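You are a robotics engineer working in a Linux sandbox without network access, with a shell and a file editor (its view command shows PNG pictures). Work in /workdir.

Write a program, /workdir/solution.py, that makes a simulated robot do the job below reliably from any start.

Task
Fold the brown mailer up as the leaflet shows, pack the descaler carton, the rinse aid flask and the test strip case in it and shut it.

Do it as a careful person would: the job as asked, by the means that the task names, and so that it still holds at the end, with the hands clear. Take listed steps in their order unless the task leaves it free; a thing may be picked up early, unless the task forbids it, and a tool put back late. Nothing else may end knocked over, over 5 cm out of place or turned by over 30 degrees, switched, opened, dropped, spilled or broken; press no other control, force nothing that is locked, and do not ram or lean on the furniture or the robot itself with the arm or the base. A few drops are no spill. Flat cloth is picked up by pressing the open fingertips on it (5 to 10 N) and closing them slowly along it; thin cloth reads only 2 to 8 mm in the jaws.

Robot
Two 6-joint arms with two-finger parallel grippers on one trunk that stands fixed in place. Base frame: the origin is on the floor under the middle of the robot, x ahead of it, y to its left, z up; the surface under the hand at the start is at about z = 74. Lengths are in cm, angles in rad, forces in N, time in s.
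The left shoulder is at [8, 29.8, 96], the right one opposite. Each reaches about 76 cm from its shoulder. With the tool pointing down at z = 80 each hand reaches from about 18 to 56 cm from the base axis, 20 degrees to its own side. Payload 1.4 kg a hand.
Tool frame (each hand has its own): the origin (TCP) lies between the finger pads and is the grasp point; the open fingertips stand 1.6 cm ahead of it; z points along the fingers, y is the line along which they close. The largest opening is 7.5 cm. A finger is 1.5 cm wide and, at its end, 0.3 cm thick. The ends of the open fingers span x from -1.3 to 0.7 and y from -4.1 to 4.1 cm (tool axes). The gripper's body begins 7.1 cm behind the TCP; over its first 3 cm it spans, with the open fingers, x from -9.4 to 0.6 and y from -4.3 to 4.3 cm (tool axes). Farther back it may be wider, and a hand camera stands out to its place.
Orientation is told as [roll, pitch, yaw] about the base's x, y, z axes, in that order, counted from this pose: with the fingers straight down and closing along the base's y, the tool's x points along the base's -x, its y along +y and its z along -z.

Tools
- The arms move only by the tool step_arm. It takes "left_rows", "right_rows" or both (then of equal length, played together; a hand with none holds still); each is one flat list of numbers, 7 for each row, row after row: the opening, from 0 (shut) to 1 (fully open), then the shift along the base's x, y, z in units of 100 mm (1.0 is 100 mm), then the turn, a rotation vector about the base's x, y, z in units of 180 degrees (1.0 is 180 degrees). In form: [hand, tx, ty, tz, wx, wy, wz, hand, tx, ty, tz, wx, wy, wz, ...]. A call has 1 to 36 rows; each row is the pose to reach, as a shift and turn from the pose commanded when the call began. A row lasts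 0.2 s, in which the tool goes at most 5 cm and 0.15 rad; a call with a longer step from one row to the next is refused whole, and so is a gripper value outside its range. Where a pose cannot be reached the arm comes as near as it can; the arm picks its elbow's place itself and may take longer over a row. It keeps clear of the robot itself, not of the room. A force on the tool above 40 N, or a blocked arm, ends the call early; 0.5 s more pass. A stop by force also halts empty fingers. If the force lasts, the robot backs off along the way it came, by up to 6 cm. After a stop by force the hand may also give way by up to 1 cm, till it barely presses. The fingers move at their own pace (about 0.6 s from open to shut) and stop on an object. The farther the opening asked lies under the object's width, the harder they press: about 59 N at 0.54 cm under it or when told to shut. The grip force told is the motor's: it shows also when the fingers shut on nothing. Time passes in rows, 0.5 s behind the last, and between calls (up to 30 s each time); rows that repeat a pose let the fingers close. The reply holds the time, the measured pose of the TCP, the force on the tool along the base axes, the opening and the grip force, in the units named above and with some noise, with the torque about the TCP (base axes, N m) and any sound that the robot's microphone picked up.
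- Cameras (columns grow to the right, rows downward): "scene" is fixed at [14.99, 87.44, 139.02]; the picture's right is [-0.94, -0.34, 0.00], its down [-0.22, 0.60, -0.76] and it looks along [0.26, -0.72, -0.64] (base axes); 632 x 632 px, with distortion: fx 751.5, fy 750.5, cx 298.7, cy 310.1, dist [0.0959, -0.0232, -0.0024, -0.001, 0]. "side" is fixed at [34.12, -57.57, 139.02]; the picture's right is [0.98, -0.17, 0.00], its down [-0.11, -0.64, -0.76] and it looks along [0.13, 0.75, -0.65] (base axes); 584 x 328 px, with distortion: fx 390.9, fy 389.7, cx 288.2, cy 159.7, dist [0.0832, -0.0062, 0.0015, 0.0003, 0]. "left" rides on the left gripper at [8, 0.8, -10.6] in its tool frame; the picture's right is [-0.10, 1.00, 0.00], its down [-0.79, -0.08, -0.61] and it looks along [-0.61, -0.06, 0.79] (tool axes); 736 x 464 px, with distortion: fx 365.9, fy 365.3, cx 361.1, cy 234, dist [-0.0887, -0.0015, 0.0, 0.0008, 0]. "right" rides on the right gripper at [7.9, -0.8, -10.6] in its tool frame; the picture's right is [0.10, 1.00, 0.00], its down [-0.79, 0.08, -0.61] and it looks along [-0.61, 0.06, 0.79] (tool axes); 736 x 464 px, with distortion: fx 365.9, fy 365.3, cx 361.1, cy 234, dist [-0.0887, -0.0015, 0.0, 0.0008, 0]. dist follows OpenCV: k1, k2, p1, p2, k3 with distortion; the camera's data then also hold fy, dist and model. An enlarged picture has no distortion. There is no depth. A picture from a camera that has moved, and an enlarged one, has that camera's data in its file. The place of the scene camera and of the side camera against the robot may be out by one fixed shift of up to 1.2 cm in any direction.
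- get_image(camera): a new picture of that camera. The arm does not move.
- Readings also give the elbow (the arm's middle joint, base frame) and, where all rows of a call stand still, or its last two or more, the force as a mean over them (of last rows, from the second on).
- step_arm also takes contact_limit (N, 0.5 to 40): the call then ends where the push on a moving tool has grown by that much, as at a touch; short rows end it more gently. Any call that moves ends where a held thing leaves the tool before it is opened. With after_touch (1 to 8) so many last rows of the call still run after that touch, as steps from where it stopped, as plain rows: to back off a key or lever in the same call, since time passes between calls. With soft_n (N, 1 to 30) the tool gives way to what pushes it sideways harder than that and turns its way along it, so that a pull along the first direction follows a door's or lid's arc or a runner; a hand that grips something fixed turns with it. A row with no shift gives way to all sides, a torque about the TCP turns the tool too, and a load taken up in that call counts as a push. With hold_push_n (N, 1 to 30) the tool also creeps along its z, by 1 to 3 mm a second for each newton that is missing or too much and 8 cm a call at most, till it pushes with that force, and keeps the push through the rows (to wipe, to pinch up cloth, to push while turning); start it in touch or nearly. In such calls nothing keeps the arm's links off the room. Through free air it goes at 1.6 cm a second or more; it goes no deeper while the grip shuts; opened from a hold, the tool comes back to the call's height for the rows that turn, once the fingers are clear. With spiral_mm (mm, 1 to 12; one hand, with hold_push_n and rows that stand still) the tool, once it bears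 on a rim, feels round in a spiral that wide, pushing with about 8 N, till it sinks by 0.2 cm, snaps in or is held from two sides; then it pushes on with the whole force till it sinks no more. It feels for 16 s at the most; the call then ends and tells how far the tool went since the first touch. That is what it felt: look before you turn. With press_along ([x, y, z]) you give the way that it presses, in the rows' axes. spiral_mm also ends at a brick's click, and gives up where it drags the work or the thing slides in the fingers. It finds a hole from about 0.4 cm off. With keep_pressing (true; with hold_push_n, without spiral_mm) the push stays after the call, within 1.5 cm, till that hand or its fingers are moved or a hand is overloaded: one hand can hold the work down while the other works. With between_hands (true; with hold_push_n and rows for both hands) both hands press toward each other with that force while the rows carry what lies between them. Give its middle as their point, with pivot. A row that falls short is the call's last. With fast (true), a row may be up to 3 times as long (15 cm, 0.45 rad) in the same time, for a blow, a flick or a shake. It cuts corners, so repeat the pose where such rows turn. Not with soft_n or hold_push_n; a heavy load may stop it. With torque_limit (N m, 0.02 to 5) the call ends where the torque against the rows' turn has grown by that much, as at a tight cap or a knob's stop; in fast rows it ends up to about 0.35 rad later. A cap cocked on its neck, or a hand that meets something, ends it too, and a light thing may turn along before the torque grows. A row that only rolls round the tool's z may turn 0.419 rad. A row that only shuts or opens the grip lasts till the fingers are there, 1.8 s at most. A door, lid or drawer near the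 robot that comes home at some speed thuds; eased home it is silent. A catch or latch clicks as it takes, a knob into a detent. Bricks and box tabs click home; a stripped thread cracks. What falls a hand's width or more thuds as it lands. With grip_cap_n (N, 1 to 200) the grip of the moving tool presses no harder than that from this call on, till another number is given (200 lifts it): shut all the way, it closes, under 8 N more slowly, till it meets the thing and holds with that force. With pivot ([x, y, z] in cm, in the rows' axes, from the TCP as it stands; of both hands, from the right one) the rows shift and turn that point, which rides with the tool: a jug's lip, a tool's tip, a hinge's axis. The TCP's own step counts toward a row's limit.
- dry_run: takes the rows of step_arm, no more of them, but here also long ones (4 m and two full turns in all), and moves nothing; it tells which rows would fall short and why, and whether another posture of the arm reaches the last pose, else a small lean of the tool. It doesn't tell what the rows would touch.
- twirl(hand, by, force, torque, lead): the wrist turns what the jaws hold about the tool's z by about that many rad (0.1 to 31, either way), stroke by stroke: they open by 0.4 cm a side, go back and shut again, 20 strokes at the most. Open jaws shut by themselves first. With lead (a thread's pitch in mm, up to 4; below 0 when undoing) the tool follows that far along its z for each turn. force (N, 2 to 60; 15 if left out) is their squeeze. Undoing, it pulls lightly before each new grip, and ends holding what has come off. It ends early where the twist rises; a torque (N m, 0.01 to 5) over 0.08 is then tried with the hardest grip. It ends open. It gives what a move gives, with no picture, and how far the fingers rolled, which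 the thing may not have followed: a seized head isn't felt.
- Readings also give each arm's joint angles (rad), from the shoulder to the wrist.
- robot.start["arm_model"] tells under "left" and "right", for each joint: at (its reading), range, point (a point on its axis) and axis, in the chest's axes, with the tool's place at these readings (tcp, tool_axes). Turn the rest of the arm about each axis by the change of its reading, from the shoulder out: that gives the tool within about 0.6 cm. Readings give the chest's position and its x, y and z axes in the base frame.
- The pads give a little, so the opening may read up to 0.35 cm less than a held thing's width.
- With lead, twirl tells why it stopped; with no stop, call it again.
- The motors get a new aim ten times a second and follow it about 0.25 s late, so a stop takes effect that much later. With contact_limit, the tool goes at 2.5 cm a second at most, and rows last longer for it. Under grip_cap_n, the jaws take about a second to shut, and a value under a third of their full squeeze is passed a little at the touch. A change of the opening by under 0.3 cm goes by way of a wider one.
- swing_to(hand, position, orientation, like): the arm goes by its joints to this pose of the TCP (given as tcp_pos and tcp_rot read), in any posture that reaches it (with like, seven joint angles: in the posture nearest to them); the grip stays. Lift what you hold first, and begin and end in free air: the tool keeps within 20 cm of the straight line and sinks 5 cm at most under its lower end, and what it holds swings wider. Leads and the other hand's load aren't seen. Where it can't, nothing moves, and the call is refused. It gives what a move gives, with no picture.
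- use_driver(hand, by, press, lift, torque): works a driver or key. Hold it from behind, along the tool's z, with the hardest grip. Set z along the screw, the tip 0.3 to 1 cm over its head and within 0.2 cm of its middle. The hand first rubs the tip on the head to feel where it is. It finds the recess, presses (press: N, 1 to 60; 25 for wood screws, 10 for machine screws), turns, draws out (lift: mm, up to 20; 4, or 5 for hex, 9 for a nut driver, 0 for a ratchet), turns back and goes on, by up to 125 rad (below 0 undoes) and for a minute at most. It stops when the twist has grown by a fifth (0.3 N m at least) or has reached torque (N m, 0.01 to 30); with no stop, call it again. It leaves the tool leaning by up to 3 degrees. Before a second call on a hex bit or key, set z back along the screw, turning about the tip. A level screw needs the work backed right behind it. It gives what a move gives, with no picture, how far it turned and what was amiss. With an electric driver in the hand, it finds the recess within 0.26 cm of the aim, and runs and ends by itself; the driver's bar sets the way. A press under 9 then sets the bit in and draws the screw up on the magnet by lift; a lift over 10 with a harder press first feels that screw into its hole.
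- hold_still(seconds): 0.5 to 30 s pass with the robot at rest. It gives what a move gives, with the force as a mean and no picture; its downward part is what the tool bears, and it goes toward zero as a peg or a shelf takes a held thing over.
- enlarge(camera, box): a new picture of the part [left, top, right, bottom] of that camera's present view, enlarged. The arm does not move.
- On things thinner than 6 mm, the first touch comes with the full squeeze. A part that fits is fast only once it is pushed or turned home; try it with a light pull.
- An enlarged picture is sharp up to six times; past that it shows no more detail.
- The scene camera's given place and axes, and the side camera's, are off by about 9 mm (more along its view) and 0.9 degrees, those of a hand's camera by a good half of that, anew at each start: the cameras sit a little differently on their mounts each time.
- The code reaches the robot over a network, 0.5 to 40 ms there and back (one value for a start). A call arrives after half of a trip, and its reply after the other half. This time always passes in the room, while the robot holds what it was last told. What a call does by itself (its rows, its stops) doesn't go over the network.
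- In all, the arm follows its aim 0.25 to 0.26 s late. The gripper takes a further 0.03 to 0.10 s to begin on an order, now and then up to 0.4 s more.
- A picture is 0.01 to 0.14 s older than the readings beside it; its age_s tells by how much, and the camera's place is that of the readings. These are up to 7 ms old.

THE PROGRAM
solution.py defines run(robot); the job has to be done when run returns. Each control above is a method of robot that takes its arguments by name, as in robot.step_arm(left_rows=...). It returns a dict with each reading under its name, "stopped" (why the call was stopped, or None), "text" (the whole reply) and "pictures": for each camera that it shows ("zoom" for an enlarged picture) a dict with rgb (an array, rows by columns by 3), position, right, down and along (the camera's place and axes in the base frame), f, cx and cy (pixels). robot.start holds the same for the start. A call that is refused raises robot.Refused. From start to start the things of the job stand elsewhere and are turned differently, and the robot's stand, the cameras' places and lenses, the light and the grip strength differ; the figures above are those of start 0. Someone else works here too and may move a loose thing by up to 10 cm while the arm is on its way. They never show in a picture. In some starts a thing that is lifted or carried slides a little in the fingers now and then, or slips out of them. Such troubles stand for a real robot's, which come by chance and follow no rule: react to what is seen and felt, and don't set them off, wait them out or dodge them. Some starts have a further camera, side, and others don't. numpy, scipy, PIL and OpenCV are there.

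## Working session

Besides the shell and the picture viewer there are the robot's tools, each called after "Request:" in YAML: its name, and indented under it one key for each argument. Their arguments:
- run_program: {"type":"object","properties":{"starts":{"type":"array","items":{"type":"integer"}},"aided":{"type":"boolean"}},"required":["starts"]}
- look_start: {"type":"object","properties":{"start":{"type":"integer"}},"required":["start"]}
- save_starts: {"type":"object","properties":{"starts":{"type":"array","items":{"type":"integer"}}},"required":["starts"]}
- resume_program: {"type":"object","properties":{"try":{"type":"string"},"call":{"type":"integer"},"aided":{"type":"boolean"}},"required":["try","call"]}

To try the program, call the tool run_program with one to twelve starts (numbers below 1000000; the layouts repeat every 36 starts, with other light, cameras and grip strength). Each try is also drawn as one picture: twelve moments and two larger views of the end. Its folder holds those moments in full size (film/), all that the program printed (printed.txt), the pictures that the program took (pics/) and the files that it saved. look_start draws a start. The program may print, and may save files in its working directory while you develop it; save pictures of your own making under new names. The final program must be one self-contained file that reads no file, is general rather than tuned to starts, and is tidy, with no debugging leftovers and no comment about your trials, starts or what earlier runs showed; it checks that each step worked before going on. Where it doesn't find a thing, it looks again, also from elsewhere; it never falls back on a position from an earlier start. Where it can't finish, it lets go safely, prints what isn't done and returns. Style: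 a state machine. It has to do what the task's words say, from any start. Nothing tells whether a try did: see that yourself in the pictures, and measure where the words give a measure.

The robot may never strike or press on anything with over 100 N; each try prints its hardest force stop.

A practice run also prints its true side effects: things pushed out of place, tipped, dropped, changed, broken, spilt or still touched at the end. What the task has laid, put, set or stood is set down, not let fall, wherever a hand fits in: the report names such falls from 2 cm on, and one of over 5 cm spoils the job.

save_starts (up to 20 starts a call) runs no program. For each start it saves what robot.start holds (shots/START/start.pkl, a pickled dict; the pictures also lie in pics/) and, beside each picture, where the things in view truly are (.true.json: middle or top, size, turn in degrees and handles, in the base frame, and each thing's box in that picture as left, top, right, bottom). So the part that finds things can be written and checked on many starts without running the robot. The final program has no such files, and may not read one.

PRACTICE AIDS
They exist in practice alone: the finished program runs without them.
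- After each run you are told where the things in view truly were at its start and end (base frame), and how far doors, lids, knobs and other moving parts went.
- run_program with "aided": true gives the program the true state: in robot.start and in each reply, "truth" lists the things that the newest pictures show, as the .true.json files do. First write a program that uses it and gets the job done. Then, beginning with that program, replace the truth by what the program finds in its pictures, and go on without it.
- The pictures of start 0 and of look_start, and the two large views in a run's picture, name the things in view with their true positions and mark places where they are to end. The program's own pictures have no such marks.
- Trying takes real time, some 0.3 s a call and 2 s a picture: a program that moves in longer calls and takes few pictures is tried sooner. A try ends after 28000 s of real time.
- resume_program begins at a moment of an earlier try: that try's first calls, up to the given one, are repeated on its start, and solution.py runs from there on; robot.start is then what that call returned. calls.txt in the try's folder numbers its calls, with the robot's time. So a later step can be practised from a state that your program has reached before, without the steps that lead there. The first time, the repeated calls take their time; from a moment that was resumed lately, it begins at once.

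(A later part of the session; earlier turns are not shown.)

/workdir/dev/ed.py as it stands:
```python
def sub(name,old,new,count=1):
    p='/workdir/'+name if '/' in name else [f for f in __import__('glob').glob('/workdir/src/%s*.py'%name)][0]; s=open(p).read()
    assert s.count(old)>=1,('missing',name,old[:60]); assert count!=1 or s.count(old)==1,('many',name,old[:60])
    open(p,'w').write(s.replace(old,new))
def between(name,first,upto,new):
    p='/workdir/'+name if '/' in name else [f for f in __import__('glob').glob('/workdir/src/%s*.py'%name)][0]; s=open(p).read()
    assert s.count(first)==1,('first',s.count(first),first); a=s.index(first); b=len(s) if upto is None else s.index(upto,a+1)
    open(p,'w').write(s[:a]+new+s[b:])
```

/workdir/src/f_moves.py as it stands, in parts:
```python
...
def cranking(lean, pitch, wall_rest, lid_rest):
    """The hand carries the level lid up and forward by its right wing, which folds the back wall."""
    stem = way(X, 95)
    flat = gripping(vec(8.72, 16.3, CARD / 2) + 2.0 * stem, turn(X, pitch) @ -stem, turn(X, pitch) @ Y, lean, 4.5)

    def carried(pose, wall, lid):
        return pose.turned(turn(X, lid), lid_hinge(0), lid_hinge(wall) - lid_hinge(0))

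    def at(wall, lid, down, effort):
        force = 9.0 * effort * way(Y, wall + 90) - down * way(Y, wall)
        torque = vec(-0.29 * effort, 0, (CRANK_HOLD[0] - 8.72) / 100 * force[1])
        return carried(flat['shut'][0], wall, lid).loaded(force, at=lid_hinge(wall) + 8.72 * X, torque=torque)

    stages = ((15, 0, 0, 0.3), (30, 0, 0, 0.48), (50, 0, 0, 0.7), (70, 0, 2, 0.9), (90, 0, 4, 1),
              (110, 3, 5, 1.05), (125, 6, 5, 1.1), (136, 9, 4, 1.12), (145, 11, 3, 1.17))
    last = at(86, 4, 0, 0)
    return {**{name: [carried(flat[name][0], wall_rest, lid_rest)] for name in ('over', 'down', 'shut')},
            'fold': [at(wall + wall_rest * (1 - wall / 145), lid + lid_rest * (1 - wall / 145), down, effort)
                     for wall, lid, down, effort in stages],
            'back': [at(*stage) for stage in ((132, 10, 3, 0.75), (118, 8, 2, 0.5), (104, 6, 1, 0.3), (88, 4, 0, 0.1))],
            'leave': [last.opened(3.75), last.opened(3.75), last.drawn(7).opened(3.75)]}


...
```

```bash
cd /workdir && sed -n 95,160p src/i_job.py; sed -n 260,300p src/i_job.py; sed -n 115,135p src/g_plan.py; cat dev/build.py; ls runs | tail -8
```

```text
    def next_state(self):
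        mailer = self.mailer
        if not self.waiting():
            return self.shutting()
        if self.missing():
            return 'find', self.missing()[0]
        for name, frame in sorted(self.items.items(), key=lambda item: item[1].origin[0]):
            slack = (0, 2.6, 99)[min(self.shifts[name], 2)]
            if len(self.locked) < 2 and in_the_way(name, frame, self.needed_room() + slack):
                return 'shift', name
        if mailer['back'] < 10:
            if not mailer.frame.near(self.table.flat_place, 2.5, 7):
                flap = first_flap(mailer)
                return self.raising(flap) if mailer[flap] < 70 and self.raising(flap) else ('carry',)
            return self.raising('right wing') or self.raising('left wing') or ('crank',)
        if not mailer.frame.near(BUILDING_PLACE, 2.2, 6):
            return 'carry',
        if self.raising('back') and max(mailer['left back ear'], mailer['right back ear']) < 45:
            return 'crank',
        if not self.locked and self.raising('front'):
            return self.raising('front')
        for side in ('right', 'left'):
            if mailer[side + ' outer'] < 20 and min(mailer[side + ' front ear'], mailer[side + ' back ear']) < 70:
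                return 'twist_ears', side
        for side in ('right', 'left'):
            if side not in self.locked:
                return ('pry', side + ' inner') if mailer.bend(side) < LIFTED else ('roll', side)
        return 'pack', min(self.waiting(), key=lambda name: self.visits['pack', name] // 5)

    def waiting(self):
        return [name for name in ITEMS if name not in self.packed]

    def missing(self):
        return [name for name in self.waiting() if name not in self.items]

    def needed_room(self):
        return self.flat_room if self.mailer['back'] < 10 else room_while_building(self.mailer)

    def shutting(self):
        """The state that takes the lid further toward shut."""
        mailer = self.mailer
        if mailer.lid > (179 if self.visits['press_lid',] < 3 else 175):
            return 'done',
        if mailer.lid > 165 or mailer.lid > 135 and mailer['tuck'] > 80:
            return 'press_lid',
        if mailer.lid > LID_LIES:
            return 'tuck_in',
        if not mailer.frame.near(SHUTTING_PLACE, 3, 8):
            return 'carry',
        return ('crease_tuck',) if mailer['tuck'] < 54 else ('tuck_in',)

    def raising(self, flap):
        """The state that takes a flap further toward standing, if it does not stand."""
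        state = ('crank',) if flap == 'back' else ('pry' if self.mailer[flap] < LIFTED else 'fold', flap)
        return state if self.mailer[flap] < STANDING[flap][self.visits[state] > 2] else None

    def survey(self):
        """Finds the blank and the items, and measures the errors of the arms and their cameras against the blank."""
        for hand in HANDS:
            self.restart(hand, self.width(hand))
        views = [self.view(camera) for camera in ('scene', *HANDS)]
        for hand, view in zip(HANDS, views[1:]):
            self.calibration.fingers[hand] = fit_fingers(hand, [view])
            self.calibration.mounts[hand] = self.calibration.fingers[hand][0]
        fit = Fit(views, Mailer(find_blank(views)[0]), (2, 2, 4), np.zeros(len(NAMES)), (1, 1, 1, 2, 2, 3))
        fit.refine((16, 12, 9, 6, 4))
        if handle in HANDLES:
            self.expect({handle: self.mailer[handle] - 4}, *lone(handle, range(64, 112, 8)))
        grip = move['shut'][0]
        path = [frame.pose(grip.raised(0.4)) for frame in [self.mailer.frame] + frames[1:]]
        self.play({hand: path + [frames[-1].pose(grip)]}, swing=7.4, hold=1)
        self.mailer = self.mailer.moved(frames[-1])
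        self.settle(hand)
        self.let_go(hand, move['leave'])

    def crank(self):
        """Folds the back wall."""
        (_, hand, move, _), holder = plan_cranking(self.mailer)
        self.hold(holder.hand, holder.move)
        self.begin(hand, move)
        self.shut_on(hand, move['shut'])
        self.expect({'back': 77, 'lid': -84, 'left back ear': -12, 'right back ear': -12, 'right wing': 96},
                    *({'back': angle, 'lid': -angle * 1.1} for angle in range(0, 90, 10)))
        self.do(hand, move['fold'], step=0.6)
        self.wait(10)
        self.do(hand, move['back'], step=1)
        self.let_go(hand, move['leave'])
        self.let_go(holder.hand)

    def twist_ears(self, side):
        """Turns the two ears of one side in."""
        k = SIGN[side]
        self.hold(OTHER[side], holding((-k * 20.5, 0), -k * X, -10))
        for j, wall in ((1, 'back'), (-1, 'front')):
            ear = f'{side} {wall} ear'
            if self.mailer[ear] < 70:
                move = ear_twisting(k, j, self.mailer[wall], self.mailer[ear])
                self.begin(side, move)
                self.shut_on(side, move['shut'])
                self.expect({ear: 90}, *lone(ear, range(0, 110, 12)))
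                self.do(side, move['fold'], swing=7.4)
                self.wait(6.5 + 1.5 * j)
                self.do(side, move['back'], swing=7.4)
                self.let_go(side, move['leave'])
        self.let_go(OTHER[side])

    def roll(self, side):
    if mailer['front'] > LIFTED or merit('front') > 0.65:
        return 'front'
    return next((flap for flap in HANDLES if mailer[flap] > LIFTED), None) or max(HANDLES, key=merit)


def plan_cranking(mailer):
    rest = (mailer['back'], mailer.lid) if mailer['back'] > 10 else (0, 0)
    options = (('right', cranking(lean, pitch, *rest), (abs(lean - 20) + abs(pitch)) / 80)
               for lean, pitch in product((8, 16, 24, 32), {0, -rest[1]}))
    workers = ranked(options, mailer.frame, mailer, ['right wing', 'lid'])
    holders = ranked((('left', holding(CRANK_HOLD, turn(Z, angle) @ X, 30, 0.6, 29, 0.13 * Y), 0) for angle in (5, 15)),
                     mailer.frame, mailer.folded({'back': 135, 'lid': -126}))
    return best(paired(workers, holders, mailer.frame), 'fold the back wall')


def carrying_frames(mailer, goal, far):
    """The frames on the mailer's way to a goal, bent toward the robot where it would reach beyond x = far."""
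    count = int(max(abs(wrap(goal.yaw - mailer.frame.yaw)) / 6, norm(goal.origin - mailer.frame.origin) / 1.5)) + 2
    frames = [mailer.frame.toward(goal, part) for part in np.linspace(0, 1, count)]
    reach = [np.vstack(mailer.moved(frame).outline())[:, 0].max() for frame in frames]
    far = max(far, reach[0], reach[-1])
"""build.py [final] | [opt=value ...] [run checkpoint] [+extra]"""
import sys,glob,base64,os
args=sys.argv[1:]
parts=[open(f).read().strip('\n') for f in sorted(glob.glob('/workdir/src/*.py'))]
code='\n\n\n'.join(parts)+'\n'
if args[:1]!=['final']:
    opts=[a for a in args if '=' in a]; extra=[a[1:] for a in args if a[0]=='+']; rest=[a for a in args if '=' not in a and a[0]!='+']
    code+=open('/workdir/dev/hooks.py').read()+''.join(open('/workdir/dev/%s.py'%e).read() for e in extra)+'OPT.update(%s)\n'%', '.join(opts); st=''
    if rest:
        fs=sorted(glob.glob('/workdir/runs/%s*/cp_*%s*.pkl'%(rest[0],rest[1]))); assert len(fs)==1,fs
        st=base64.b64encode(open(fs[0],'rb').read()).decode(); print('try',fs[0].split('/')[-2],'call',int(fs[0].split('/')[-1].split('_')[1]))
    code+='STATE = %r\n'%st
open('/workdir/solution.py','w').write(code); compile(code,'solution.py','exec'); print(len(code.split('\n')),'lines')
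086_start131
086_start132
086_start133
086_start134
086_start135
087_start125
088_start125
089_start125
```

```bash
cd /workdir && sim/run - <<'E'
from ed import *
sub('f',"(110, 3, 5, 1.05), (125, 6, 5, 1.1), (136, 9, 4, 1.12), (145, 11, 3, 1.17))","(105, 3, 4, 0.8), (120, 6, 4, 0.85), (134, 9, 4, 1.0), (145, 11, 3, 1.17))")
E
python3 dev/build.py stop=\'twist_ears\' "fine=['crank']" 086_start125 0304_crank
```

```text
try 086_start125 call 304
2776 lines
```

Request:
resume_program:
  try: "086_start125"
  call: 304
  aided: true

```text
start 125: the program ran to its end; ended at 491 s after 47 calls; force stops 0; side effects: none; picture: runs/090_start125/film.png
truly, at the start (base frame, cm): brown mailer middle [51.5, 5.4, 74.1], turned 60.0 degrees; descaler carton middle [43.2, -28.7, 74.9], turned -20.0 degrees; brown mailer inside top [51.2, 5.6, 74.3], turned 60.0 degrees; rinse aid flask middle [38.4, 37.2, 75.0], turned -66.0 degrees; test strip case middle [53.6, -18.5, 74.8], turned 168.0 degrees; brown mailer left inner wall middle [41.1, -12.6, 74.1], turned to 0.0 degrees (shut 90.0, open 0.0); brown mailer left wall top middle [43.0, -9.4, 74.1], turned to 0.0 degrees (shut 90.0, open 0.0); brown mailer left outer wall middle [44.9, -6.2, 74.1], turned to -0.0 degrees (shut 90.0, open 0.0); brown mailer left back ear middle [38.0, -0.6, 74.1], turned to 0.0 degrees (shut 90.0, open 0.0); brown mailer lid middle [36.3, 14.2, 74.1], turned to -0.0 degrees (shut 90.0, open 0.0); brown mailer tuck flap middle [29.1, 18.3, 74.1], turned to -0.0 degrees (shut 90.0, open 0.0); brown mailer left lid wing middle [30.7, 4.4, 74.1], turned to 0.0 degrees (shut 90.0, open 0.0); brown mailer left front ear middle [53.1, -9.3, 74.1], turned to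 -0.0 degrees (shut 90.0, open 0.0); brown mailer back wall middle [43.9, 9.8, 74.1], turned to -0.0 degrees (shut 90.0, open 0.0); brown mailer right lid wing middle [42.0, 23.9, 74.1], turned to 0.0 degrees (shut 90.0, open 0.0); brown mailer right back ear middle [50.0, 20.0, 74.1], turned to 0.0 degrees (shut 90.0, open 0.0)
truly, at the end (base frame, cm): brown mailer middle [38.4, -0.6, 74.1], turned -93.0 degrees; descaler carton middle [52.6, -28.3, 74.9], turned 0.0 degrees; brown mailer inside top [38.8, -0.6, 74.3], turned -93.0 degrees; rinse aid flask middle [39.5, 38.4, 75.0], turned 2.0 degrees; test strip case middle [62.8, -20.0, 74.8], turned -150.0 degrees; brown mailer right front ear middle [31.5, -12.1, 77.4], turned to -10.1 degrees (shut 90.0, open 0.0); brown mailer left front ear middle [32.8, 11.5, 77.4], turned to -10.1 degrees (shut 90.0, open 0.0); brown mailer right inner wall middle [37.3, -21.4, 74.2], turned to -0.0 degrees (shut 90.0, open 0.0); brown mailer left inner wall middle [39.5, 20.2, 74.2], turned to 0.0 degrees (shut 90.0, open 0.0); brown mailer right wall top middle [37.5, -17.7, 74.2], turned to -0.0 degrees (shut 90.0, open 0.0); brown mailer left wall top middle [39.3, 16.4, 74.2], turned to 0.0 degrees (shut 90.0, open 0.0); brown mailer right outer wall middle [37.7, -13.9, 74.2], turned to 0.0 degrees (shut 90.0, open 0.0); brown mailer right back ear middle [44.4, -12.8, 77.3], turned to -13.2 degrees (shut 90.0, open 0.0); brown mailer left outer wall middle [39.1, 12.7, 74.2], turned to 0.0 degrees (shut 90.0, open 0.0); brown mailer right lid wing middle [50.2, -9.7, 82.9], turned to 96.3 degrees (shut 90.0, open 0.0); brown mailer left back ear middle [45.6, 10.8, 77.3], turned to -13.2 degrees (shut 90.0, open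 0.0)
truly, parts that move: brown mailer left inner wall turns from 90 (shut) to 0 (open) degrees: 0 at the start, 0 to 0 on the way, 0 at the end; brown mailer left wall top turns from 90 (shut) to 0 (open) degrees: 0 at the start, 0 to 0 on the way, 0 at the end; brown mailer left outer wall turns from 90 (shut) to 0 (open) degrees: -0 at the start, -0 to 0.6 on the way, 0 at the end; brown mailer left back ear turns from 90 (shut) to 0 (open) degrees: 0 at the start, -27.9 to 1 on the way, -13.2 at the end; brown mailer lid turns from 90 (shut) to 0 (open) degrees: -0 at the start, -139.3 to 0.1 on the way, -84 at the end; brown mailer tuck flap turns from 90 (shut) to 0 (open) degrees: -0 at the start, -0 to 0.4 on the way, 0.3 at the end; brown mailer left lid wing turns from 90 (shut) to 0 (open) degrees: 0 at the start, 0 to 102.5 on the way, 102.4 at the end; brown mailer left front ear turns from 90 (shut) to 0 (open) degrees: -0 at the start, -10.2 to -0 on the way, -10.1 at the end
halted ('twist_ears', 'right')
crank@430 end t491
```

```bash
cd /workdir && W=200 dev/show 090_start125 430 495 | cut -c1-220 | head -70
```

```text
== 090_start125
304 t 430 STATE crank
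308 t 433 look begin>approach:311 (38.5 -0.1 -89) F84 lfe-8 lw105 rfe-10 rw104
308 t 433 off (0.34 -0.19 1.5)
313 t 437 settle l e[0 0 -0.1] F[1 0 2] w0.63
314 t 438 crank>hold:311 l e[0.1 0.2 -0.1] F[0 -2 8] w0.64
315 t 439 crank>hold:311 l e[0.1 0.2 -0.1] F[-3 -1 8] w0.64
316 t 441 crank>hold:311 l e[0.8 0.5 0.8] F[-1 -3 28] w0.64
320 t 444 look begin>approach:312 (38.6 0.2 -90) F84 lfe-8 lw104 rfe-10 rw101
320 t 444 off (0.09 -0.11 1.3)
329 t 452 settle r e[0.1 0.1 0.1] F[0 1 -1] w4.42
330 t 454 crank>shut_on:313 r e[-0.1 0.1 0.1] F[1 0 0] w0.23 | rw96
331 t 455 crank:316 r e[0 -0.1 1.2] F[-1 4 -5] w0.23 | B5 L-5
332 t 456 crank:316 r e[-0.2 -0.2 1.8] F[-2 9 -7] w0.23 | B13 L-13
333 t 458 crank:316 r e[-0.7 -0.2 1.5] F[0 10 -6] w0.21 | B29 L-30 mailer[38.5, -0.6, 74.3] y-93 t1
334 t 459 crank:316 r e[-0.6 0.1 0.8] F[2 12 -0] w0.26 | B57 L-56 mailer[38.4, -0.6, 74.1] y-93 t0
335 t 460 crank:316 r e[-0.5 1.2 0.4] F[-1 8 7] w0.23 | B88 L-89 rw98
336 t 462 crank:316 r e[-0.3 3.7 2.4] F[-3 5 3] w0.26 | B134 L-139
337 t 463 crank:316 r e[-0.4 2.4 1.8] F[-2 5 6] w0.25 | B137 L-136 lbe-3 rbe-3
338 t 464 crank:316 r e[-0.4 1.6 1.1] F[-1 4 9] w0.22 | B141 lbe-11 rbe-11 rw96
339 t 466 crank:316 r e[-0.3 1.1 0.5] F[-1 4 13] w0.21 | B145 lbe-21 rbe-21
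340 t 476 wait 10 | B147 L-138 lbe-28 rbe-28
341 t 477 crank:318 r e[-0.3 1.9 1.6] F[1 0 5] w0.21 | B144 lbe-24 rbe-24
342 t 478 crank:318 r e[-0.4 2.1 1.4] F[1 -2 3] w0.21 | B132 L-127 lbe-13 rbe-13
343 t 479 crank:318 r e[-0.5 1.9 0.8] F[2 -3 3] w0.21 | B113 L-110
344 t 480 crank:318 r e[-0.6 0.9 0.3] F[3 -5 0] w0.21 | B88 L-85
345 t 482 crank>let_go:319 r e[0 0.1 1 ] F[1 -1 -1] w3.74 | B79
346 t 486 crank>let_go:320 l e[-0.4 -0.3 -0.1] F[-1 1 -1] w0.63
351 t 491 look inspect:118 (38.6 -0.2 -92) F81 B78 L-83 lfe-9 lbe-15 lw104 rfe-10 rbe-12 rw95
351 t 491 off (0.19 0.40 0.7)
351 t 491 END crank@430
```

```bash
cd /workdir && sim/run - <<'E'
from ed import *
sub('f',"(70, 0, 2, 0.9), (90, 0, 4, 1),","(70, 2, 2, 0.9), (88, 6, 2, 0.9),")
sub('f',"(105, 3, 4, 0.8), (120, 6, 4, 0.85), (134, 9, 4, 1.0), (145, 11, 3, 1.17))","(103, 10, 1, 0.75), (118, 11, 2, 0.8), (133, 11, 3, 0.95), (145, 11, 3, 1.17))")
E
python3 dev/build.py stop=\'twist_ears\' "fine=['crank']" 086_start125 0304_crank
```

```text
try 086_start125 call 304
2776 lines
```

Request:
resume_program:
  try: "086_start125"
  call: 304
  aided: true

```text
start 125: the program ran to its end; ended at 492 s after 47 calls; force stops 0; side effects: none; picture: runs/091_start125/film.png
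truly, at the start (base frame, cm): brown mailer middle [51.5, 5.4, 74.1], turned 60.0 degrees; descaler carton middle [43.2, -28.7, 74.9], turned -20.0 degrees; brown mailer inside top [51.2, 5.6, 74.3], turned 60.0 degrees; rinse aid flask middle [38.4, 37.2, 75.0], turned -66.0 degrees; test strip case middle [53.6, -18.5, 74.8], turned 168.0 degrees; brown mailer left inner wall middle [41.1, -12.6, 74.1], turned to 0.0 degrees (shut 90.0, open 0.0); brown mailer left wall top middle [43.0, -9.4, 74.1], turned to 0.0 degrees (shut 90.0, open 0.0); brown mailer left outer wall middle [44.9, -6.2, 74.1], turned to -0.0 degrees (shut 90.0, open 0.0); brown mailer left back ear middle [38.0, -0.6, 74.1], turned to 0.0 degrees (shut 90.0, open 0.0); brown mailer lid middle [36.3, 14.2, 74.1], turned to -0.0 degrees (shut 90.0, open 0.0); brown mailer tuck flap middle [29.1, 18.3, 74.1], turned to -0.0 degrees (shut 90.0, open 0.0); brown mailer left lid wing middle [30.7, 4.4, 74.1], turned to 0.0 degrees (shut 90.0, open 0.0); brown mailer left front ear middle [53.1, -9.3, 74.1], turned to -0.0 degrees (shut 90.0, open 0.0); brown mailer back wall middle [43.9, 9.8, 74.1], turned to -0.0 degrees (shut 90.0, open 0.0); brown mailer right lid wing middle [42.0, 23.9, 74.1], turned to 0.0 degrees (shut 90.0, open 0.0); brown mailer right back ear middle [50.0, 20.0, 74.1], turned to 0.0 degrees (shut 90.0, open 0.0)
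truly, at the end (base frame, cm): brown mailer middle [38.4, -0.6, 74.1], turned -93.0 degrees; descaler carton middle [52.6, -28.3, 74.9], turned 0.0 degrees; brown mailer inside top [38.8, -0.7, 74.3], turned -93.0 degrees; rinse aid flask middle [39.5, 38.4, 75.0], turned 2.0 degrees; test strip case middle [62.8, -20.0, 74.8], turned -150.0 degrees; brown mailer right front ear middle [31.4, -12.1, 77.4], turned to -10.1 degrees (shut 90.0, open 0.0); brown mailer left front ear middle [32.7, 11.5, 77.4], turned to -10.1 degrees (shut 90.0, open 0.0); brown mailer right inner wall middle [37.2, -21.4, 74.2], turned to -0.0 degrees (shut 90.0, open 0.0); brown mailer left inner wall middle [39.6, 20.1, 74.2], turned to 0.0 degrees (shut 90.0, open 0.0); brown mailer right wall top middle [37.4, -17.7, 74.2], turned to -0.0 degrees (shut 90.0, open 0.0); brown mailer left wall top middle [39.4, 16.4, 74.2], turned to 0.0 degrees (shut 90.0, open 0.0); brown mailer right outer wall middle [37.6, -13.9, 74.2], turned to 0.0 degrees (shut 90.0, open 0.0); brown mailer right back ear middle [44.3, -12.8, 77.3], turned to -11.7 degrees (shut 90.0, open 0.0); brown mailer left outer wall middle [39.1, 12.6, 74.2], turned to 0.0 degrees (shut 90.0, open 0.0); brown mailer right lid wing middle [50.1, -9.7, 83.1], turned to 96.3 degrees (shut 90.0, open 0.0); brown mailer left back ear middle [45.6, 10.8, 77.3], turned to -11.7 degrees (shut 90.0, open 0.0)
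truly, parts that move: brown mailer left inner wall turns from 90 (shut) to 0 (open) degrees: 0 at the start, 0 to 0 on the way, 0 at the end; brown mailer left wall top turns from 90 (shut) to 0 (open) degrees: 0 at the start, 0 to 0 on the way, 0 at the end; brown mailer left outer wall turns from 90 (shut) to 0 (open) degrees: -0 at the start, -0 to 1.1 on the way, 0 at the end; brown mailer left back ear turns from 90 (shut) to 0 (open) degrees: 0 at the start, -25.8 to 1 on the way, -11.7 at the end; brown mailer lid turns from 90 (shut) to 0 (open) degrees: -0 at the start, -136.8 to 0.1 on the way, -81.2 at the end; brown mailer tuck flap turns from 90 (shut) to 0 (open) degrees: -0 at the start, -0 to 0.4 on the way, 0.3 at the end; brown mailer left lid wing turns from 90 (shut) to 0 (open) degrees: 0 at the start, 0 to 102.5 on the way, 102.4 at the end; brown mailer left front ear turns from 90 (shut) to 0 (open) degrees: -0 at the start, -10.2 to -0 on the way, -10.1 at the end
halted ('twist_ears', 'right')
crank@430 end t492
```

```bash
cd /workdir && W=200 dev/show 091_start125 452 495 | cut -c1-220 | head -70
```

```text
== 091_start125
329 t 452 settle r e[0 0.1 0.1] F[0 1 -0] w4.45
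330 t 454 crank>shut_on:313 r e[0 0.1 0.1] F[1 1 -0] w0.21 | rw96
331 t 455 crank:316 r e[0 -0.1 1.1] F[-1 3 -5] w0.21 | B6 L-6
332 t 456 crank:316 r e[-0.3 -0.1 1.7] F[-2 10 -7] w0.21 | B13 L-13 mailer[38.7, -0.5, 74.2] y-91 t1
333 t 458 crank:316 r e[-0.7 -0.3 1.4] F[-1 10 -6] w0.22 | B26 L-28 mailer[38.5, -0.6, 74.4] y-93 t3
334 t 459 crank:316 r e[-0.7 0.5 0.7] F[-1 10 -0] w0.23 | B61 L-60 mailer[38.4, -0.6, 74.1] y-93 t0
335 t 461 crank:316 r e[-0.5 2.1 0.6] F[-1 7 6] w0.27 | F81 B96 L-94
336 t 462 crank:316 r e[-0.5 2.5 1.2] F[-2 5 4] w0.30 | B118 L-113
337 t 464 crank:316 r e[-0.4 2.5 1.7] F[-4 5 3] w0.26 | B135 L-129
338 t 465 crank:316 r e[-0.4 1.6 0.9] F[-1 5 8] w0.23 | B139 lbe-7 rbe-7
339 t 466 crank:316 r e[-0.4 1.1 0.4] F[0 4 13] w0.24 | B144 L-134 lbe-18 rbe-18
340 t 477 wait 10 | B146 L-136 lbe-26 rbe-26
341 t 478 crank:318 r e[-0.3 1.8 1.5] F[2 -1 5] w0.23 | B144 lbe-23 rbe-23
342 t 478 crank:318 r e[-0.3 2.1 1.4] F[1 -3 3] w0.23 | B131 L-127 lbe-12 rbe-12
343 t 480 crank:318 r e[-0.5 1.6 0.7] F[2 -3 3] w0.23 | B110 L-107
344 t 481 crank:318 r e[-0.7 0.6 0.3] F[2 -4 1] w0.23 | B85 L-81
345 t 483 crank>let_go:319 r e[0.1 0 0.7] F[0 0 -2] w3.72 | B78
346 t 486 crank>let_go:320 l e[-0.4 -0.3 -0.1] F[0 0 -1] w0.66
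351 t 492 look inspect:118 (38.6 -0.2 -92) F80 B77 L-80 lfe-8 lbe-14 lw104 rfe-11 rbe-10 rw95
351 t 492 off (0.21 0.44 0.5)
351 t 492 END crank@430
```

```bash
cd /workdir && cat dev/crankstop.py; python3 dev/build.py stop=\'twist_ears\' "fine=['crank']" 086_start125 0304_crank +crankstop
```

```text
_do = Dev.do
def _cut(self, hand, path, **manner):
    if manner.get('step') == 0.6 and len(path) == 9 and not getattr(self, 'cut', 0):
        self.cut = 1
        _do(self, hand, path[:-3], **manner)
        for h in HANDS:
            self.restart(h, self.width(h))
        raise Setback('cut short')
    _do(self, hand, path, **manner)
Dev.do = _cut
try 086_start125 call 304
2786 lines
```

Request:
resume_program:
  try: "086_start125"
  call: 304
  aided: true

```text
start 125: the program ran to its end; ended at 537 s after 87 calls; force stops 0; side effects: none; picture: runs/092_start125/film.png
truly, at the start (base frame, cm): brown mailer middle [51.5, 5.4, 74.1], turned 60.0 degrees; descaler carton middle [43.2, -28.7, 74.9], turned -20.0 degrees; brown mailer inside top [51.2, 5.6, 74.3], turned 60.0 degrees; rinse aid flask middle [38.4, 37.2, 75.0], turned -66.0 degrees; test strip case middle [53.6, -18.5, 74.8], turned 168.0 degrees; brown mailer left inner wall middle [41.1, -12.6, 74.1], turned to 0.0 degrees (shut 90.0, open 0.0); brown mailer left wall top middle [43.0, -9.4, 74.1], turned to 0.0 degrees (shut 90.0, open 0.0); brown mailer left outer wall middle [44.9, -6.2, 74.1], turned to -0.0 degrees (shut 90.0, open 0.0); brown mailer left back ear middle [38.0, -0.6, 74.1], turned to 0.0 degrees (shut 90.0, open 0.0); brown mailer lid middle [36.3, 14.2, 74.1], turned to -0.0 degrees (shut 90.0, open 0.0); brown mailer tuck flap middle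 [29.1, 18.3, 74.1], turned to -0.0 degrees (shut 90.0, open 0.0); brown mailer left lid wing middle [30.7, 4.4, 74.1], turned to 0.0 degrees (shut 90.0, open 0.0); brown mailer left front ear middle [53.1, -9.3, 74.1], turned to -0.0 degrees (shut 90.0, open 0.0); brown mailer back wall middle [43.9, 9.8, 74.1], turned to -0.0 degrees (shut 90.0, open 0.0); brown mailer right lid wing middle [42.0, 23.9, 74.1], turned to 0.0 degrees (shut 90.0, open 0.0); brown mailer right back ear middle [50.0, 20.0, 74.1], turned to 0.0 degrees (shut 90.0, open 0.0)
truly, at the end (base frame, cm): brown mailer middle [38.1, -0.7, 74.1], turned -92.0 degrees; descaler carton middle [52.6, -28.3, 74.9], turned 0.0 degrees; brown mailer inside top [38.5, -0.7, 74.3], turned -92.0 degrees; rinse aid flask middle [39.5, 38.4, 75.0], turned 2.0 degrees; test strip case middle [62.8, -20.0, 74.8], turned -150.0 degrees; brown mailer right front ear middle [31.2, -12.3, 77.3], turned to -10.1 degrees (shut 90.0, open 0.0); brown mailer left front ear middle [32.2, 11.4, 77.3], turned to -10.1 degrees (shut 90.0, open 0.0); brown mailer right inner wall middle [37.3, -21.5, 74.2], turned to -0.0 degrees (shut 90.0, open 0.0); brown mailer left inner wall middle [39.0, 20.1, 74.2], turned to 0.0 degrees (shut 90.0, open 0.0); brown mailer right wall top middle [37.4, -17.8, 74.2], turned to -0.0 degrees (shut 90.0, open 0.0); brown mailer left wall top middle [38.9, 16.4, 74.2], turned to 0.0 degrees (shut 90.0, open 0.0); brown mailer right outer wall middle [37.6, -14.0, 74.2], turned to 0.0 degrees (shut 90.0, open 0.0); brown mailer right back ear middle [44.2, -12.8, 77.3], turned to -9.0 degrees (shut 90.0, open 0.0); brown mailer left outer wall middle [38.7, 12.6, 74.2], turned to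 0.0 degrees (shut 90.0, open 0.0); brown mailer left back ear middle [45.2, 10.9, 77.3], turned to -9.0 degrees (shut 90.0, open 0.0); brown mailer right lid wing middle [50.3, -9.7, 82.7], turned to 95.7 degrees (shut 90.0, open 0.0)
truly, parts that move: brown mailer left inner wall turns from 90 (shut) to 0 (open) degrees: 0 at the start, 0 to 0 on the way, 0 at the end; brown mailer left wall top turns from 90 (shut) to 0 (open) degrees: 0 at the start, 0 to 0 on the way, 0 at the end; brown mailer left outer wall turns from 90 (shut) to 0 (open) degrees: -0 at the start, -0 to 0.3 on the way, 0 at the end; brown mailer left back ear turns from 90 (shut) to 0 (open) degrees: 0 at the start, -20.8 to 1 on the way, -9 at the end; brown mailer lid turns from 90 (shut) to 0 (open) degrees: -0 at the start, -135.5 to 0.1 on the way, -84.3 at the end; brown mailer tuck flap turns from 90 (shut) to 0 (open) degrees: -0 at the start, -0 to 0.4 on the way, 0.3 at the end; brown mailer left lid wing turns from 90 (shut) to 0 (open) degrees: 0 at the start, 0 to 102.5 on the way, 102.3 at the end; brown mailer left front ear turns from 90 (shut) to 0 (open) degrees: -0 at the start, -10.2 to -0 on the way, -10.1 at the end
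crank: cut short
halted ('twist_ears', 'right')
crank@430 ! crank@474 end t537
```

```bash
cd /workdir && W=200 dev/show 092_start125 452 700 | cut -c1-220 | head -70
```

```text
== 092_start125
329 t 453 shut_on>_cut:313 r e[0 0.1 0 ] F[1 -2 -0] w0.17 | rw96
330 t 454 crank>_cut:316 r e[0 -0.1 1.2] F[0 2 -5] w0.17 | B4 L-4
331 t 455 crank>_cut:316 r e[-0.3 -0.1 1.8] F[-1 7 -6] w0.17 | B12 L-12 mailer[38.7, -0.5, 74.2] y-92 t0
332 t 457 crank>_cut:316 r e[-0.7 -0.3 1.7] F[0 10 -6] w0.21 | F85 B29 L-29 mailer[38.5, -0.6, 74.2] y-93 t0
333 t 458 crank>_cut:316 r e[-0.7 -0.1 0.8] F[0 12 -0] w0.23 | B56 L-53
334 t 460 crank>_cut:316 r e[-0.5 1 0.3] F[-1 8 6] w0.21 | B85 L-80
335 t 461 crank>_cut:316 r e[-0.4 1.8 0.6] F[0 5 7] w0.24 | B109 L-102
337 t 463 SETBACK
338 t 466 recover>back_off:100 r e[-0.2 0.1 0.8] F[1 1 -2] w2.23 | B46 L-58
339 t 469 recover>back_off:100 l e[-0.1 -0.5 -0.2] F[0 0 -1] w2.66 | F80 mailer[38.1, -0.7, 74.2] y-92 t0
344 t 474 look inspect:118 (38.3 -0.3 -92) F78 B44 L-56 lfe-9 lw103 rfe-10 rbe2 rw96
344 t 474 off (0.22 0.38 0.4)
344 t 474 STATE crank
348 t 479 look begin>approach:311 (37.8 -0.3 -92) F80 B44 L-56 lfe-9 lw103 rfe-10 rw96
348 t 479 off (0.22 -0.12 0.4)
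349 t 480 descend>_cut:311 l e[-0.4 -0.6 0 ] F[1 2 -1] w0.54
350 t 481 descend>_cut:311 l e[0.1 0.3 0 ] F[0 1 1] w0.54
351 t 482 descend>_cut:311 l e[-0.1 0 0 ] F[-1 0 1] w0.54
352 t 482 descend>_cut:311 l e[0 -0.1 -0.1] F[1 0 1] w0.54
353 t 484 descend>_cut:311 l e[0 0 0.1] F[0 1 2] w0.54
353 t 484 settle l e[0 0 0.1] F[0 1 2] w0.54
354 t 484 hold>_cut:311 l e[0.3 0.2 -0.1] F[0 -1 6] w0.54
355 t 485 hold>_cut:311 l e[0.3 0.2 0 ] F[0 -2 7] w0.54
356 t 487 hold>_cut:311 l e[0.8 0.7 0.7] F[0 -4 30] w0.54
360 t 490 look begin>approach:312 (37.8 -0.2 -92) F80 B44 L-55 lfe-9 lw102 rfe-10 rw95
360 t 490 off (0.19 -0.08 0.5) L3
361 t 492 descend>_cut:312 r e[-0.1 -0.1 -0.2] F[3 -5 -0] w4.51
362 t 492 descend>_cut:312 r e[-0.3 0.2 -0.1] F[0 -1 -0] w4.51
363 t 493 descend>_cut:312 r e[0.2 -0.5 -0.7] F[2 -1 0] w4.51
364 t 494 descend>_cut:312 r e[0.4 -0.7 -1 ] F[1 -1 0] w4.51
365 t 495 descend>_cut:312 r e[0.3 -0.4 -0.1] F[2 -2 0] w4.51
369 t 499 settle r e[-0.3 0.4 0.2] F[2 -4 -1] w4.51
370 t 500 shut_on>_cut:313 r e[0 0.5 0.3] F[1 -2 0] w0.22
371 t 501 crank>_cut:316 r e[0.1 0.4 0.5] F[-1 6 0] w0.22 | B54 L-64
372 t 502 crank>_cut:316 r e[0.1 0.7 0.4] F[-2 6 1] w0.24 | B66 L-76
373 t 504 crank>_cut:316 r e[0.1 1.8 0.5] F[-3 7 1] w0.20 | B89 L-98
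374 t 505 crank>_cut:316 r e[0 3.5 1.8] F[-4 6 2] w0.21 | B120 L-129
375 t 506 crank>_cut:316 r e[0.1 3.1 2.4] F[-2 6 1] w0.21 | B131 L-136
376 t 508 crank>_cut:316 r e[0.1 2.2 2.1] F[-1 7 0] w0.21 | B134 L-131
377 t 509 crank>_cut:316 r e[0.1 1.3 1.5] F[-2 6 2] w0.20 | B136 L-129 lbe-2 rbe-2
378 t 510 crank>_cut:316 r e[0.1 0.8 0.9] F[-1 6 7] w0.18 | B139 lbe-7 rbe-7
379 t 511 crank>_cut:316 r e[0.1 0.6 0.6] F[0 5 9] w0.18 | B143 L-131 lbe-16 rbe-16
380 t 521 wait 10 | lbe-21 rbe-21
381 t 522 crank>_cut:318 r e[0 1 1.1] F[2 3 0] w0.18 | B137 L-127 lbe-9 rbe-9
382 t 523 crank>_cut:318 r e[-0.1 1.7 1.8] F[1 -2 2] w0.18 | B133
383 t 524 crank>_cut:318 r e[-0.1 1.2 1 ] F[2 -1 2] w0.18 | B112 L-107
384 t 525 crank>_cut:318 r e[-0.2 0.5 0.6] F[1 -4 1] w0.18 | B90 L-85
385 t 527 crank>let_go:319 r e[0.2 -0.2 0.5] F[-1 1 -1] w3.72 | B77
386 t 531 crank>let_go:320 l e[0 -0.2 0.4] F[1 -2 -2] w0.54
391 t 537 look inspect:118 (38.3 -0.2 -92) F78 B76 L-83 lfe-9 lbe-10 lw103 rfe-10 rbe-7 rw95
391 t 537 off (0.16 0.39 0.4)
391 t 537 END crank@430 ! crank@474
```

```bash
cd /workdir && sed -n 136,142p src/f_moves.py; timeout 500 sim/run dev/ideal.py 3 2>&1 | tail -8 | cut -c1-600; python3 dev/build.py final; awk 'length>120' solution.py | wc -l; cp solution.py keep_093.py; rm -rf /tmp/src_093; cp -r src /tmp/src_093
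```

```text
        return carried(flat['shut'][0], wall, lid).loaded(force, at=lid_hinge(wall) + 8.72 * X, torque=torque)

    stages = ((15, 0, 0, 0.3), (30, 0, 0, 0.48), (50, 0, 0, 0.7), (70, 2, 2, 0.9), (88, 6, 2, 0.9),
              (103, 10, 1, 0.75), (118, 11, 2, 0.8), (133, 11, 3, 0.95), (145, 11, 3, 1.17))
    last = at(86, 4, 0, 0)
    return {**{name: [carried(flat[name][0], wall_rest, lid_rest)] for name in ('over', 'down', 'shut')},
            'fold': [at(wall + wall_rest * (1 - wall / 145), lid + lid_rest * (1 - wall / 145), down, effort)
3 surve shift.raf shift.dc shift.tsc F carry RW LW crank carry SIDES pack.dc pack.raf pack.tsc LID t844 cpu12 | OK; 
2557 lines
0
```

Request:
run_program:
  starts: [136,137,138,139,140,141,142,143,144,145,146,147]

```text
start 136: the program ran to its end; ended at 960 s after 535 calls; force stops 1, the hardest at 40 N; side effects: none; picture: runs/093_start136/film.png
truly, at the start (base frame, cm): brown mailer middle [37.6, 10.0, 74.1], turned -92.0 degrees; descaler carton middle [26.6, -11.8, 74.9], turned -90.0 degrees; brown mailer inside top [38.0, 10.0, 74.3], turned -92.0 degrees; rinse aid flask middle [56.4, 36.2, 75.0], turned -105.0 degrees; test strip case middle [46.9, -11.3, 74.8], turned 122.0 degrees; brown mailer left front ear middle [29.2, 22.1, 74.1], turned to -0.0 degrees (shut 90.0, open 0.0); brown mailer left outer wall middle [38.0, 23.3, 74.1], turned to -0.0 degrees (shut 90.0, open 0.0); brown mailer left wall top middle [38.1, 27.0, 74.1], turned to 0.0 degrees (shut 90.0, open 0.0); brown mailer left inner wall middle [38.2, 30.8, 74.1], turned to 0.0 degrees (shut 90.0, open 0.0); brown mailer front wall middle [28.8, 10.2, 74.1], turned to 0.0 degrees (shut 90.0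, open 0.0); brown mailer left back ear middle [46.6, 21.6, 74.1], turned to 0.0 degrees (shut 90.0, open 0.0); brown mailer back wall middle [46.5, 9.7, 74.1], turned to -0.0 degrees (shut 90.0, open 0.0); brown mailer right front ear middle [28.6, -1.7, 74.1], turned to -0.0 degrees (shut 90.0, open 0.0); brown mailer right wall top middle [37.1, -7.1, 74.1], turned to 0.0 degrees (shut 90.0, open 0.0); brown mailer right inner wall middle [37.0, -10.8, 74.1], turned to 0.0 degrees (shut 90.0, open 0.0); brown mailer right outer wall middle [37.2, -3.3, 74.1], turned to -0.0 degrees (shut 90.0, open 0.0)
truly, at the end (base frame, cm): brown mailer middle [39.8, -0.8, 74.1], turned -92.0 degrees; descaler carton middle [26.6, -11.8, 74.9], turned -90.0 degrees; brown mailer inside top [40.2, -0.8, 74.3], turned -92.0 degrees; rinse aid flask middle [56.4, 36.2, 75.0], turned -105.0 degrees; test strip case middle [54.3, -22.2, 74.8], turned 179.0 degrees; brown mailer left inner wall middle [40.2, 10.9, 82.7], turned to 23.7 degrees (shut 90.0, open 0.0); brown mailer left wall top middle [40.3, 13.3, 79.8], turned to 57.3 degrees (shut 90.0, open 0.0); brown mailer right wall top middle [39.6, -10.3, 81.1], turned to 88.8 degrees (shut 90.0, open 0.0); brown mailer left front ear middle [36.8, 8.8, 77.6], turned to 90.3 degrees (shut 90.0, open 0.0); brown mailer right front ear middle [36.3, -10.2, 77.6], turned to 89.4 degrees (shut 90.0, open 0.0); brown mailer left outer wall middle [40.2, 11.2, 76.8], turned to 50.9 degrees (shut 90.0, open 0.0); brown mailer right outer wall middle [39.6, -10.6, 77.6], turned to 89.6 degrees (shut 90.0, open 0.0); brown mailer right inner wall middle [39.6, -9.9, 77.7], turned to 90.6 degrees (shut 90.0, open 0.0); brown mailer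 right back ear middle [42.9, -10.4, 77.7], turned to 89.4 degrees (shut 90.0, open 0.0); brown mailer left back ear middle [43.5, 8.7, 77.7], turned to 88.4 degrees (shut 90.0, open 0.0); brown mailer right lid wing middle [50.7, -9.6, 83.8], turned to 94.7 degrees (shut 90.0, open 0.0)
truly, parts that move: brown mailer left front ear turns from 90 (shut) to 0 (open) degrees: -0 at the start, -13.5 to 155.2 on the way, 90.3 at the end; brown mailer left outer wall turns from 90 (shut) to 0 (open) degrees: -0 at the start, -5.1 to 92.4 on the way, 50.9 at the end; brown mailer left wall top turns from 90 (shut) to 0 (open) degrees: 0 at the start, -0.7 to 100.2 on the way, 57.3 at the end; brown mailer left inner wall turns from 90 (shut) to 0 (open) degrees: 0 at the start, 0 to 52.9 on the way, 23.7 at the end; brown mailer front wall turns from 90 (shut) to 0 (open) degrees: 0 at the start, 0 to 141.6 on the way, 85.2 at the end; brown mailer left back ear turns from 90 (shut) to 0 (open) degrees: 0 at the start, -27.9 to 149.6 on the way, 88.4 at the end; brown mailer back wall turns from 90 (shut) to 0 (open) degrees: -0 at the start, -0.3 to 146.7 on the way, 84.6 at the end; brown mailer right front ear turns from 90 (shut) to 0 (open) degrees: -0 at the start, -13.5 to 155.1 on the way, 89.4 at the end
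pry right wing: an arm was stopped
roll left: an arm fell short
recover: an arm fell short
roll left: the left inner wall does not go down
roll left: the left inner wall does not go down
roll left: the left inner wall does not go down
roll left: the left inner wall does not go down
roll left: the left inner wall does not go down
roll left: the left inner wall does not go down
Not done: the step "roll left" keeps failing, and the mailer is not shut.
The descaler carton is not packed.
The rinse aid flask is not packed.
The test strip case is not packed.

start 137: the program ran to its end; ended at 1196 s after 626 calls; force stops 1, the hardest at 40 N; side effects: none; picture: runs/093_start137/film.png
truly, at the start (base frame, cm): brown mailer middle [45.7, 17.2, 74.1], turned 161.0 degrees; descaler carton middle [40.8, -18.3, 74.9], turned -81.0 degrees; brown mailer inside top [45.5, 16.8, 74.3], turned 161.0 degrees; rinse aid flask middle [37.2, 43.3, 75.0], turned 120.0 degrees; test strip case middle [50.2, -18.9, 74.8], turned 114.0 degrees; brown mailer right front ear middle [37.3, 29.4, 74.1], turned to -0.0 degrees (shut 90.0, open 0.0); brown mailer right outer wall middle [33.1, 21.6, 74.1], turned to -0.0 degrees (shut 90.0, open 0.0); brown mailer right wall top middle [29.5, 22.9, 74.1], turned to -0.0 degrees (shut 90.0, open 0.0); brown mailer right inner wall middle [26.0, 24.1, 74.1], turned to -0.0 degrees (shut 90.0, open 0.0); brown mailer right back ear middle [31.6, 12.9, 74.1], turned to 0.0 degrees (shut 90.0, open 0.0); brown mailer front wall middle [48.6, 25.5, 74.1], turned to 0.0 degrees (shut 90.0, open 0.0); brown mailer right lid wing middle [29.3, 4.4, 74.1], turned to 0.0 degrees (shut 90.0, open 0.0); brown mailer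 tuck flap middle [37.1, -7.2, 74.1], turned to -0.0 degrees (shut 90.0, open 0.0); brown mailer lid middle [39.9, 0.6, 74.1], turned to -0.0 degrees (shut 90.0, open 0.0); brown mailer back wall middle [42.8, 8.8, 74.1], turned to -0.0 degrees (shut 90.0, open 0.0); brown mailer left front ear middle [59.8, 21.5, 74.1], turned to -0.0 degrees (shut 90.0, open 0.0)
truly, at the end (base frame, cm): brown mailer middle [39.1, 6.0, 74.1], turned -11.0 degrees; descaler carton middle [39.0, 6.4, 75.2], turned 167.0 degrees; brown mailer inside top [39.2, 6.3, 74.3], turned -11.0 degrees; rinse aid flask middle [39.6, 6.8, 77.1], turned -9.0 degrees; test strip case middle [39.7, 6.5, 78.9], turned -11.0 degrees; brown mailer left wall top middle [29.7, 7.7, 81.1], turned to 82.3 degrees (shut 90.0, open 0.0); brown mailer left back ear middle [30.3, 10.8, 77.5], turned to 89.5 degrees (shut 90.0, open 0.0); brown mailer left lid wing middle [31.1, 7.9, 78.3], turned to 101.6 degrees (shut 90.0, open 0.0); brown mailer lid middle [39.1, 6.3, 80.8], turned to 93.8 degrees (shut 90.0, open 0.0); brown mailer back wall middle [40.1, 11.3, 77.6], turned to 88.8 degrees (shut 90.0, open 0.0); brown mailer left inner wall middle [30.1, 7.7, 77.7], turned to 97.1 degrees (shut 90.0, open 0.0); brown mailer left outer wall middle [29.4, 7.8, 77.6], turned to 89.6 degrees (shut 90.0, open 0.0); brown mailer left front ear middle [29.1, 4.5, 77.7], turned to 89.4 degrees (shut 90.0, open 0.0); brown mailer right wall top middle [48.4, 4.2, 81.1], turned to 82.4 degrees (shut 90.0, open 0.0); brown mailer tuck flap middle [38.1, 1.0, 77.5], turned to 85.5 degrees (shut 90.0, open 0.0); brown mailer right lid wing middle [47.5, 4.8, 78.3], turned to 95.4 degrees (shut 90.0, open 0.0)
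truly, parts that move: brown mailer right front ear turns from 90 (shut) to 0 (open) degrees: -0 at the start, -17.3 to 154.7 on the way, 89.4 at the end; brown mailer right outer wall turns from 90 (shut) to 0 (open) degrees: -0 at the start, -3.2 to 90.4 on the way, 89.6 at the end; brown mailer right wall top turns from 90 (shut) to 0 (open) degrees: -0 at the start, -1.3 to 100.2 on the way, 82.4 at the end; brown mailer right inner wall turns from 90 (shut) to 0 (open) degrees: -0 at the start, -0 to 112.3 on the way, 96.9 at the end; brown mailer right back ear turns from 90 (shut) to 0 (open) degrees: 0 at the start, -22.7 to 149.3 on the way, 89.5 at the end; brown mailer front wall turns from 90 (shut) to 0 (open) degrees: 0 at the start, 0 to 142.9 on the way, 84.4 at the end; brown mailer right lid wing turns from 90 (shut) to 0 (open) degrees: 0 at the start, 0 to 172 on the way, 95.4 at the end; brown mailer tuck flap turns from 90 (shut) to 0 (open) degrees: -0 at the start, -0 to 114.6 on the way, 85.5 at the end
fold right wing: an arm fell short
fold right wing: an arm fell short
fold right wing: an arm fell short
fold front: an arm was stopped
tuck_in: the pinch on the lid does not hold
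The mailer is packed and shut.

start 138: the program ran to its end; ended at 1047 s after 604 calls; force stops 1, the hardest at 40 N; side effects: none; picture: runs/093_start138/film.png
truly, at the start (base frame, cm): brown mailer middle [27.8, 8.9, 74.1], turned -96.0 degrees; descaler carton middle [27.8, -24.0, 74.9], turned -81.0 degrees; brown mailer inside top [28.2, 8.8, 74.3], turned -96.0 degrees; rinse aid flask middle [37.7, 41.6, 75.0], turned 139.0 degrees; test strip case middle [40.2, -15.0, 74.8], turned 48.0 degrees; brown mailer right inner wall middle [25.5, -11.8, 74.1], turned to 0.0 degrees (shut 90.0, open 0.0); brown mailer right wall top middle [25.9, -8.1, 74.1], turned to 0.0 degrees (shut 90.0, open 0.0); brown mailer right back ear middle [35.1, -3.9, 74.1], turned to 0.0 degrees (shut 90.0, open 0.0); brown mailer right outer wall middle [26.3, -4.4, 74.1], turned to -0.0 degrees (shut 90.0, open 0.0); brown mailer right lid wing middle [44.0, -4.3, 74.1], turned to 0.0 degrees (shut 90.0, open 0.0); brown mailer left outer wall middle [29.3, 22.1, 74.1], turned to -0.0 degrees (shut 90.0, open 0.0); brown mailer left wall top middle [29.7, 25.8, 74.1], turned to 0.0 degrees (shut 90.0, open 0.0); brown mailer right front ear middle [17.8, -2.0, 74.1], turned to -0.0 degrees (shut 90.0, open 0.0); brown mailer left back ear middle [37.8, 19.7, 74.1], turned to 0.0 degrees (shut 90.0, open 0.0); brown mailer left inner wall middle [30.1, 29.5, 74.1], turned to 0.0 degrees (shut 90.0, open 0.0); brown mailer left front ear middle [20.5, 21.6, 74.1], turned to -0.0 degrees (shut 90.0, open 0.0)
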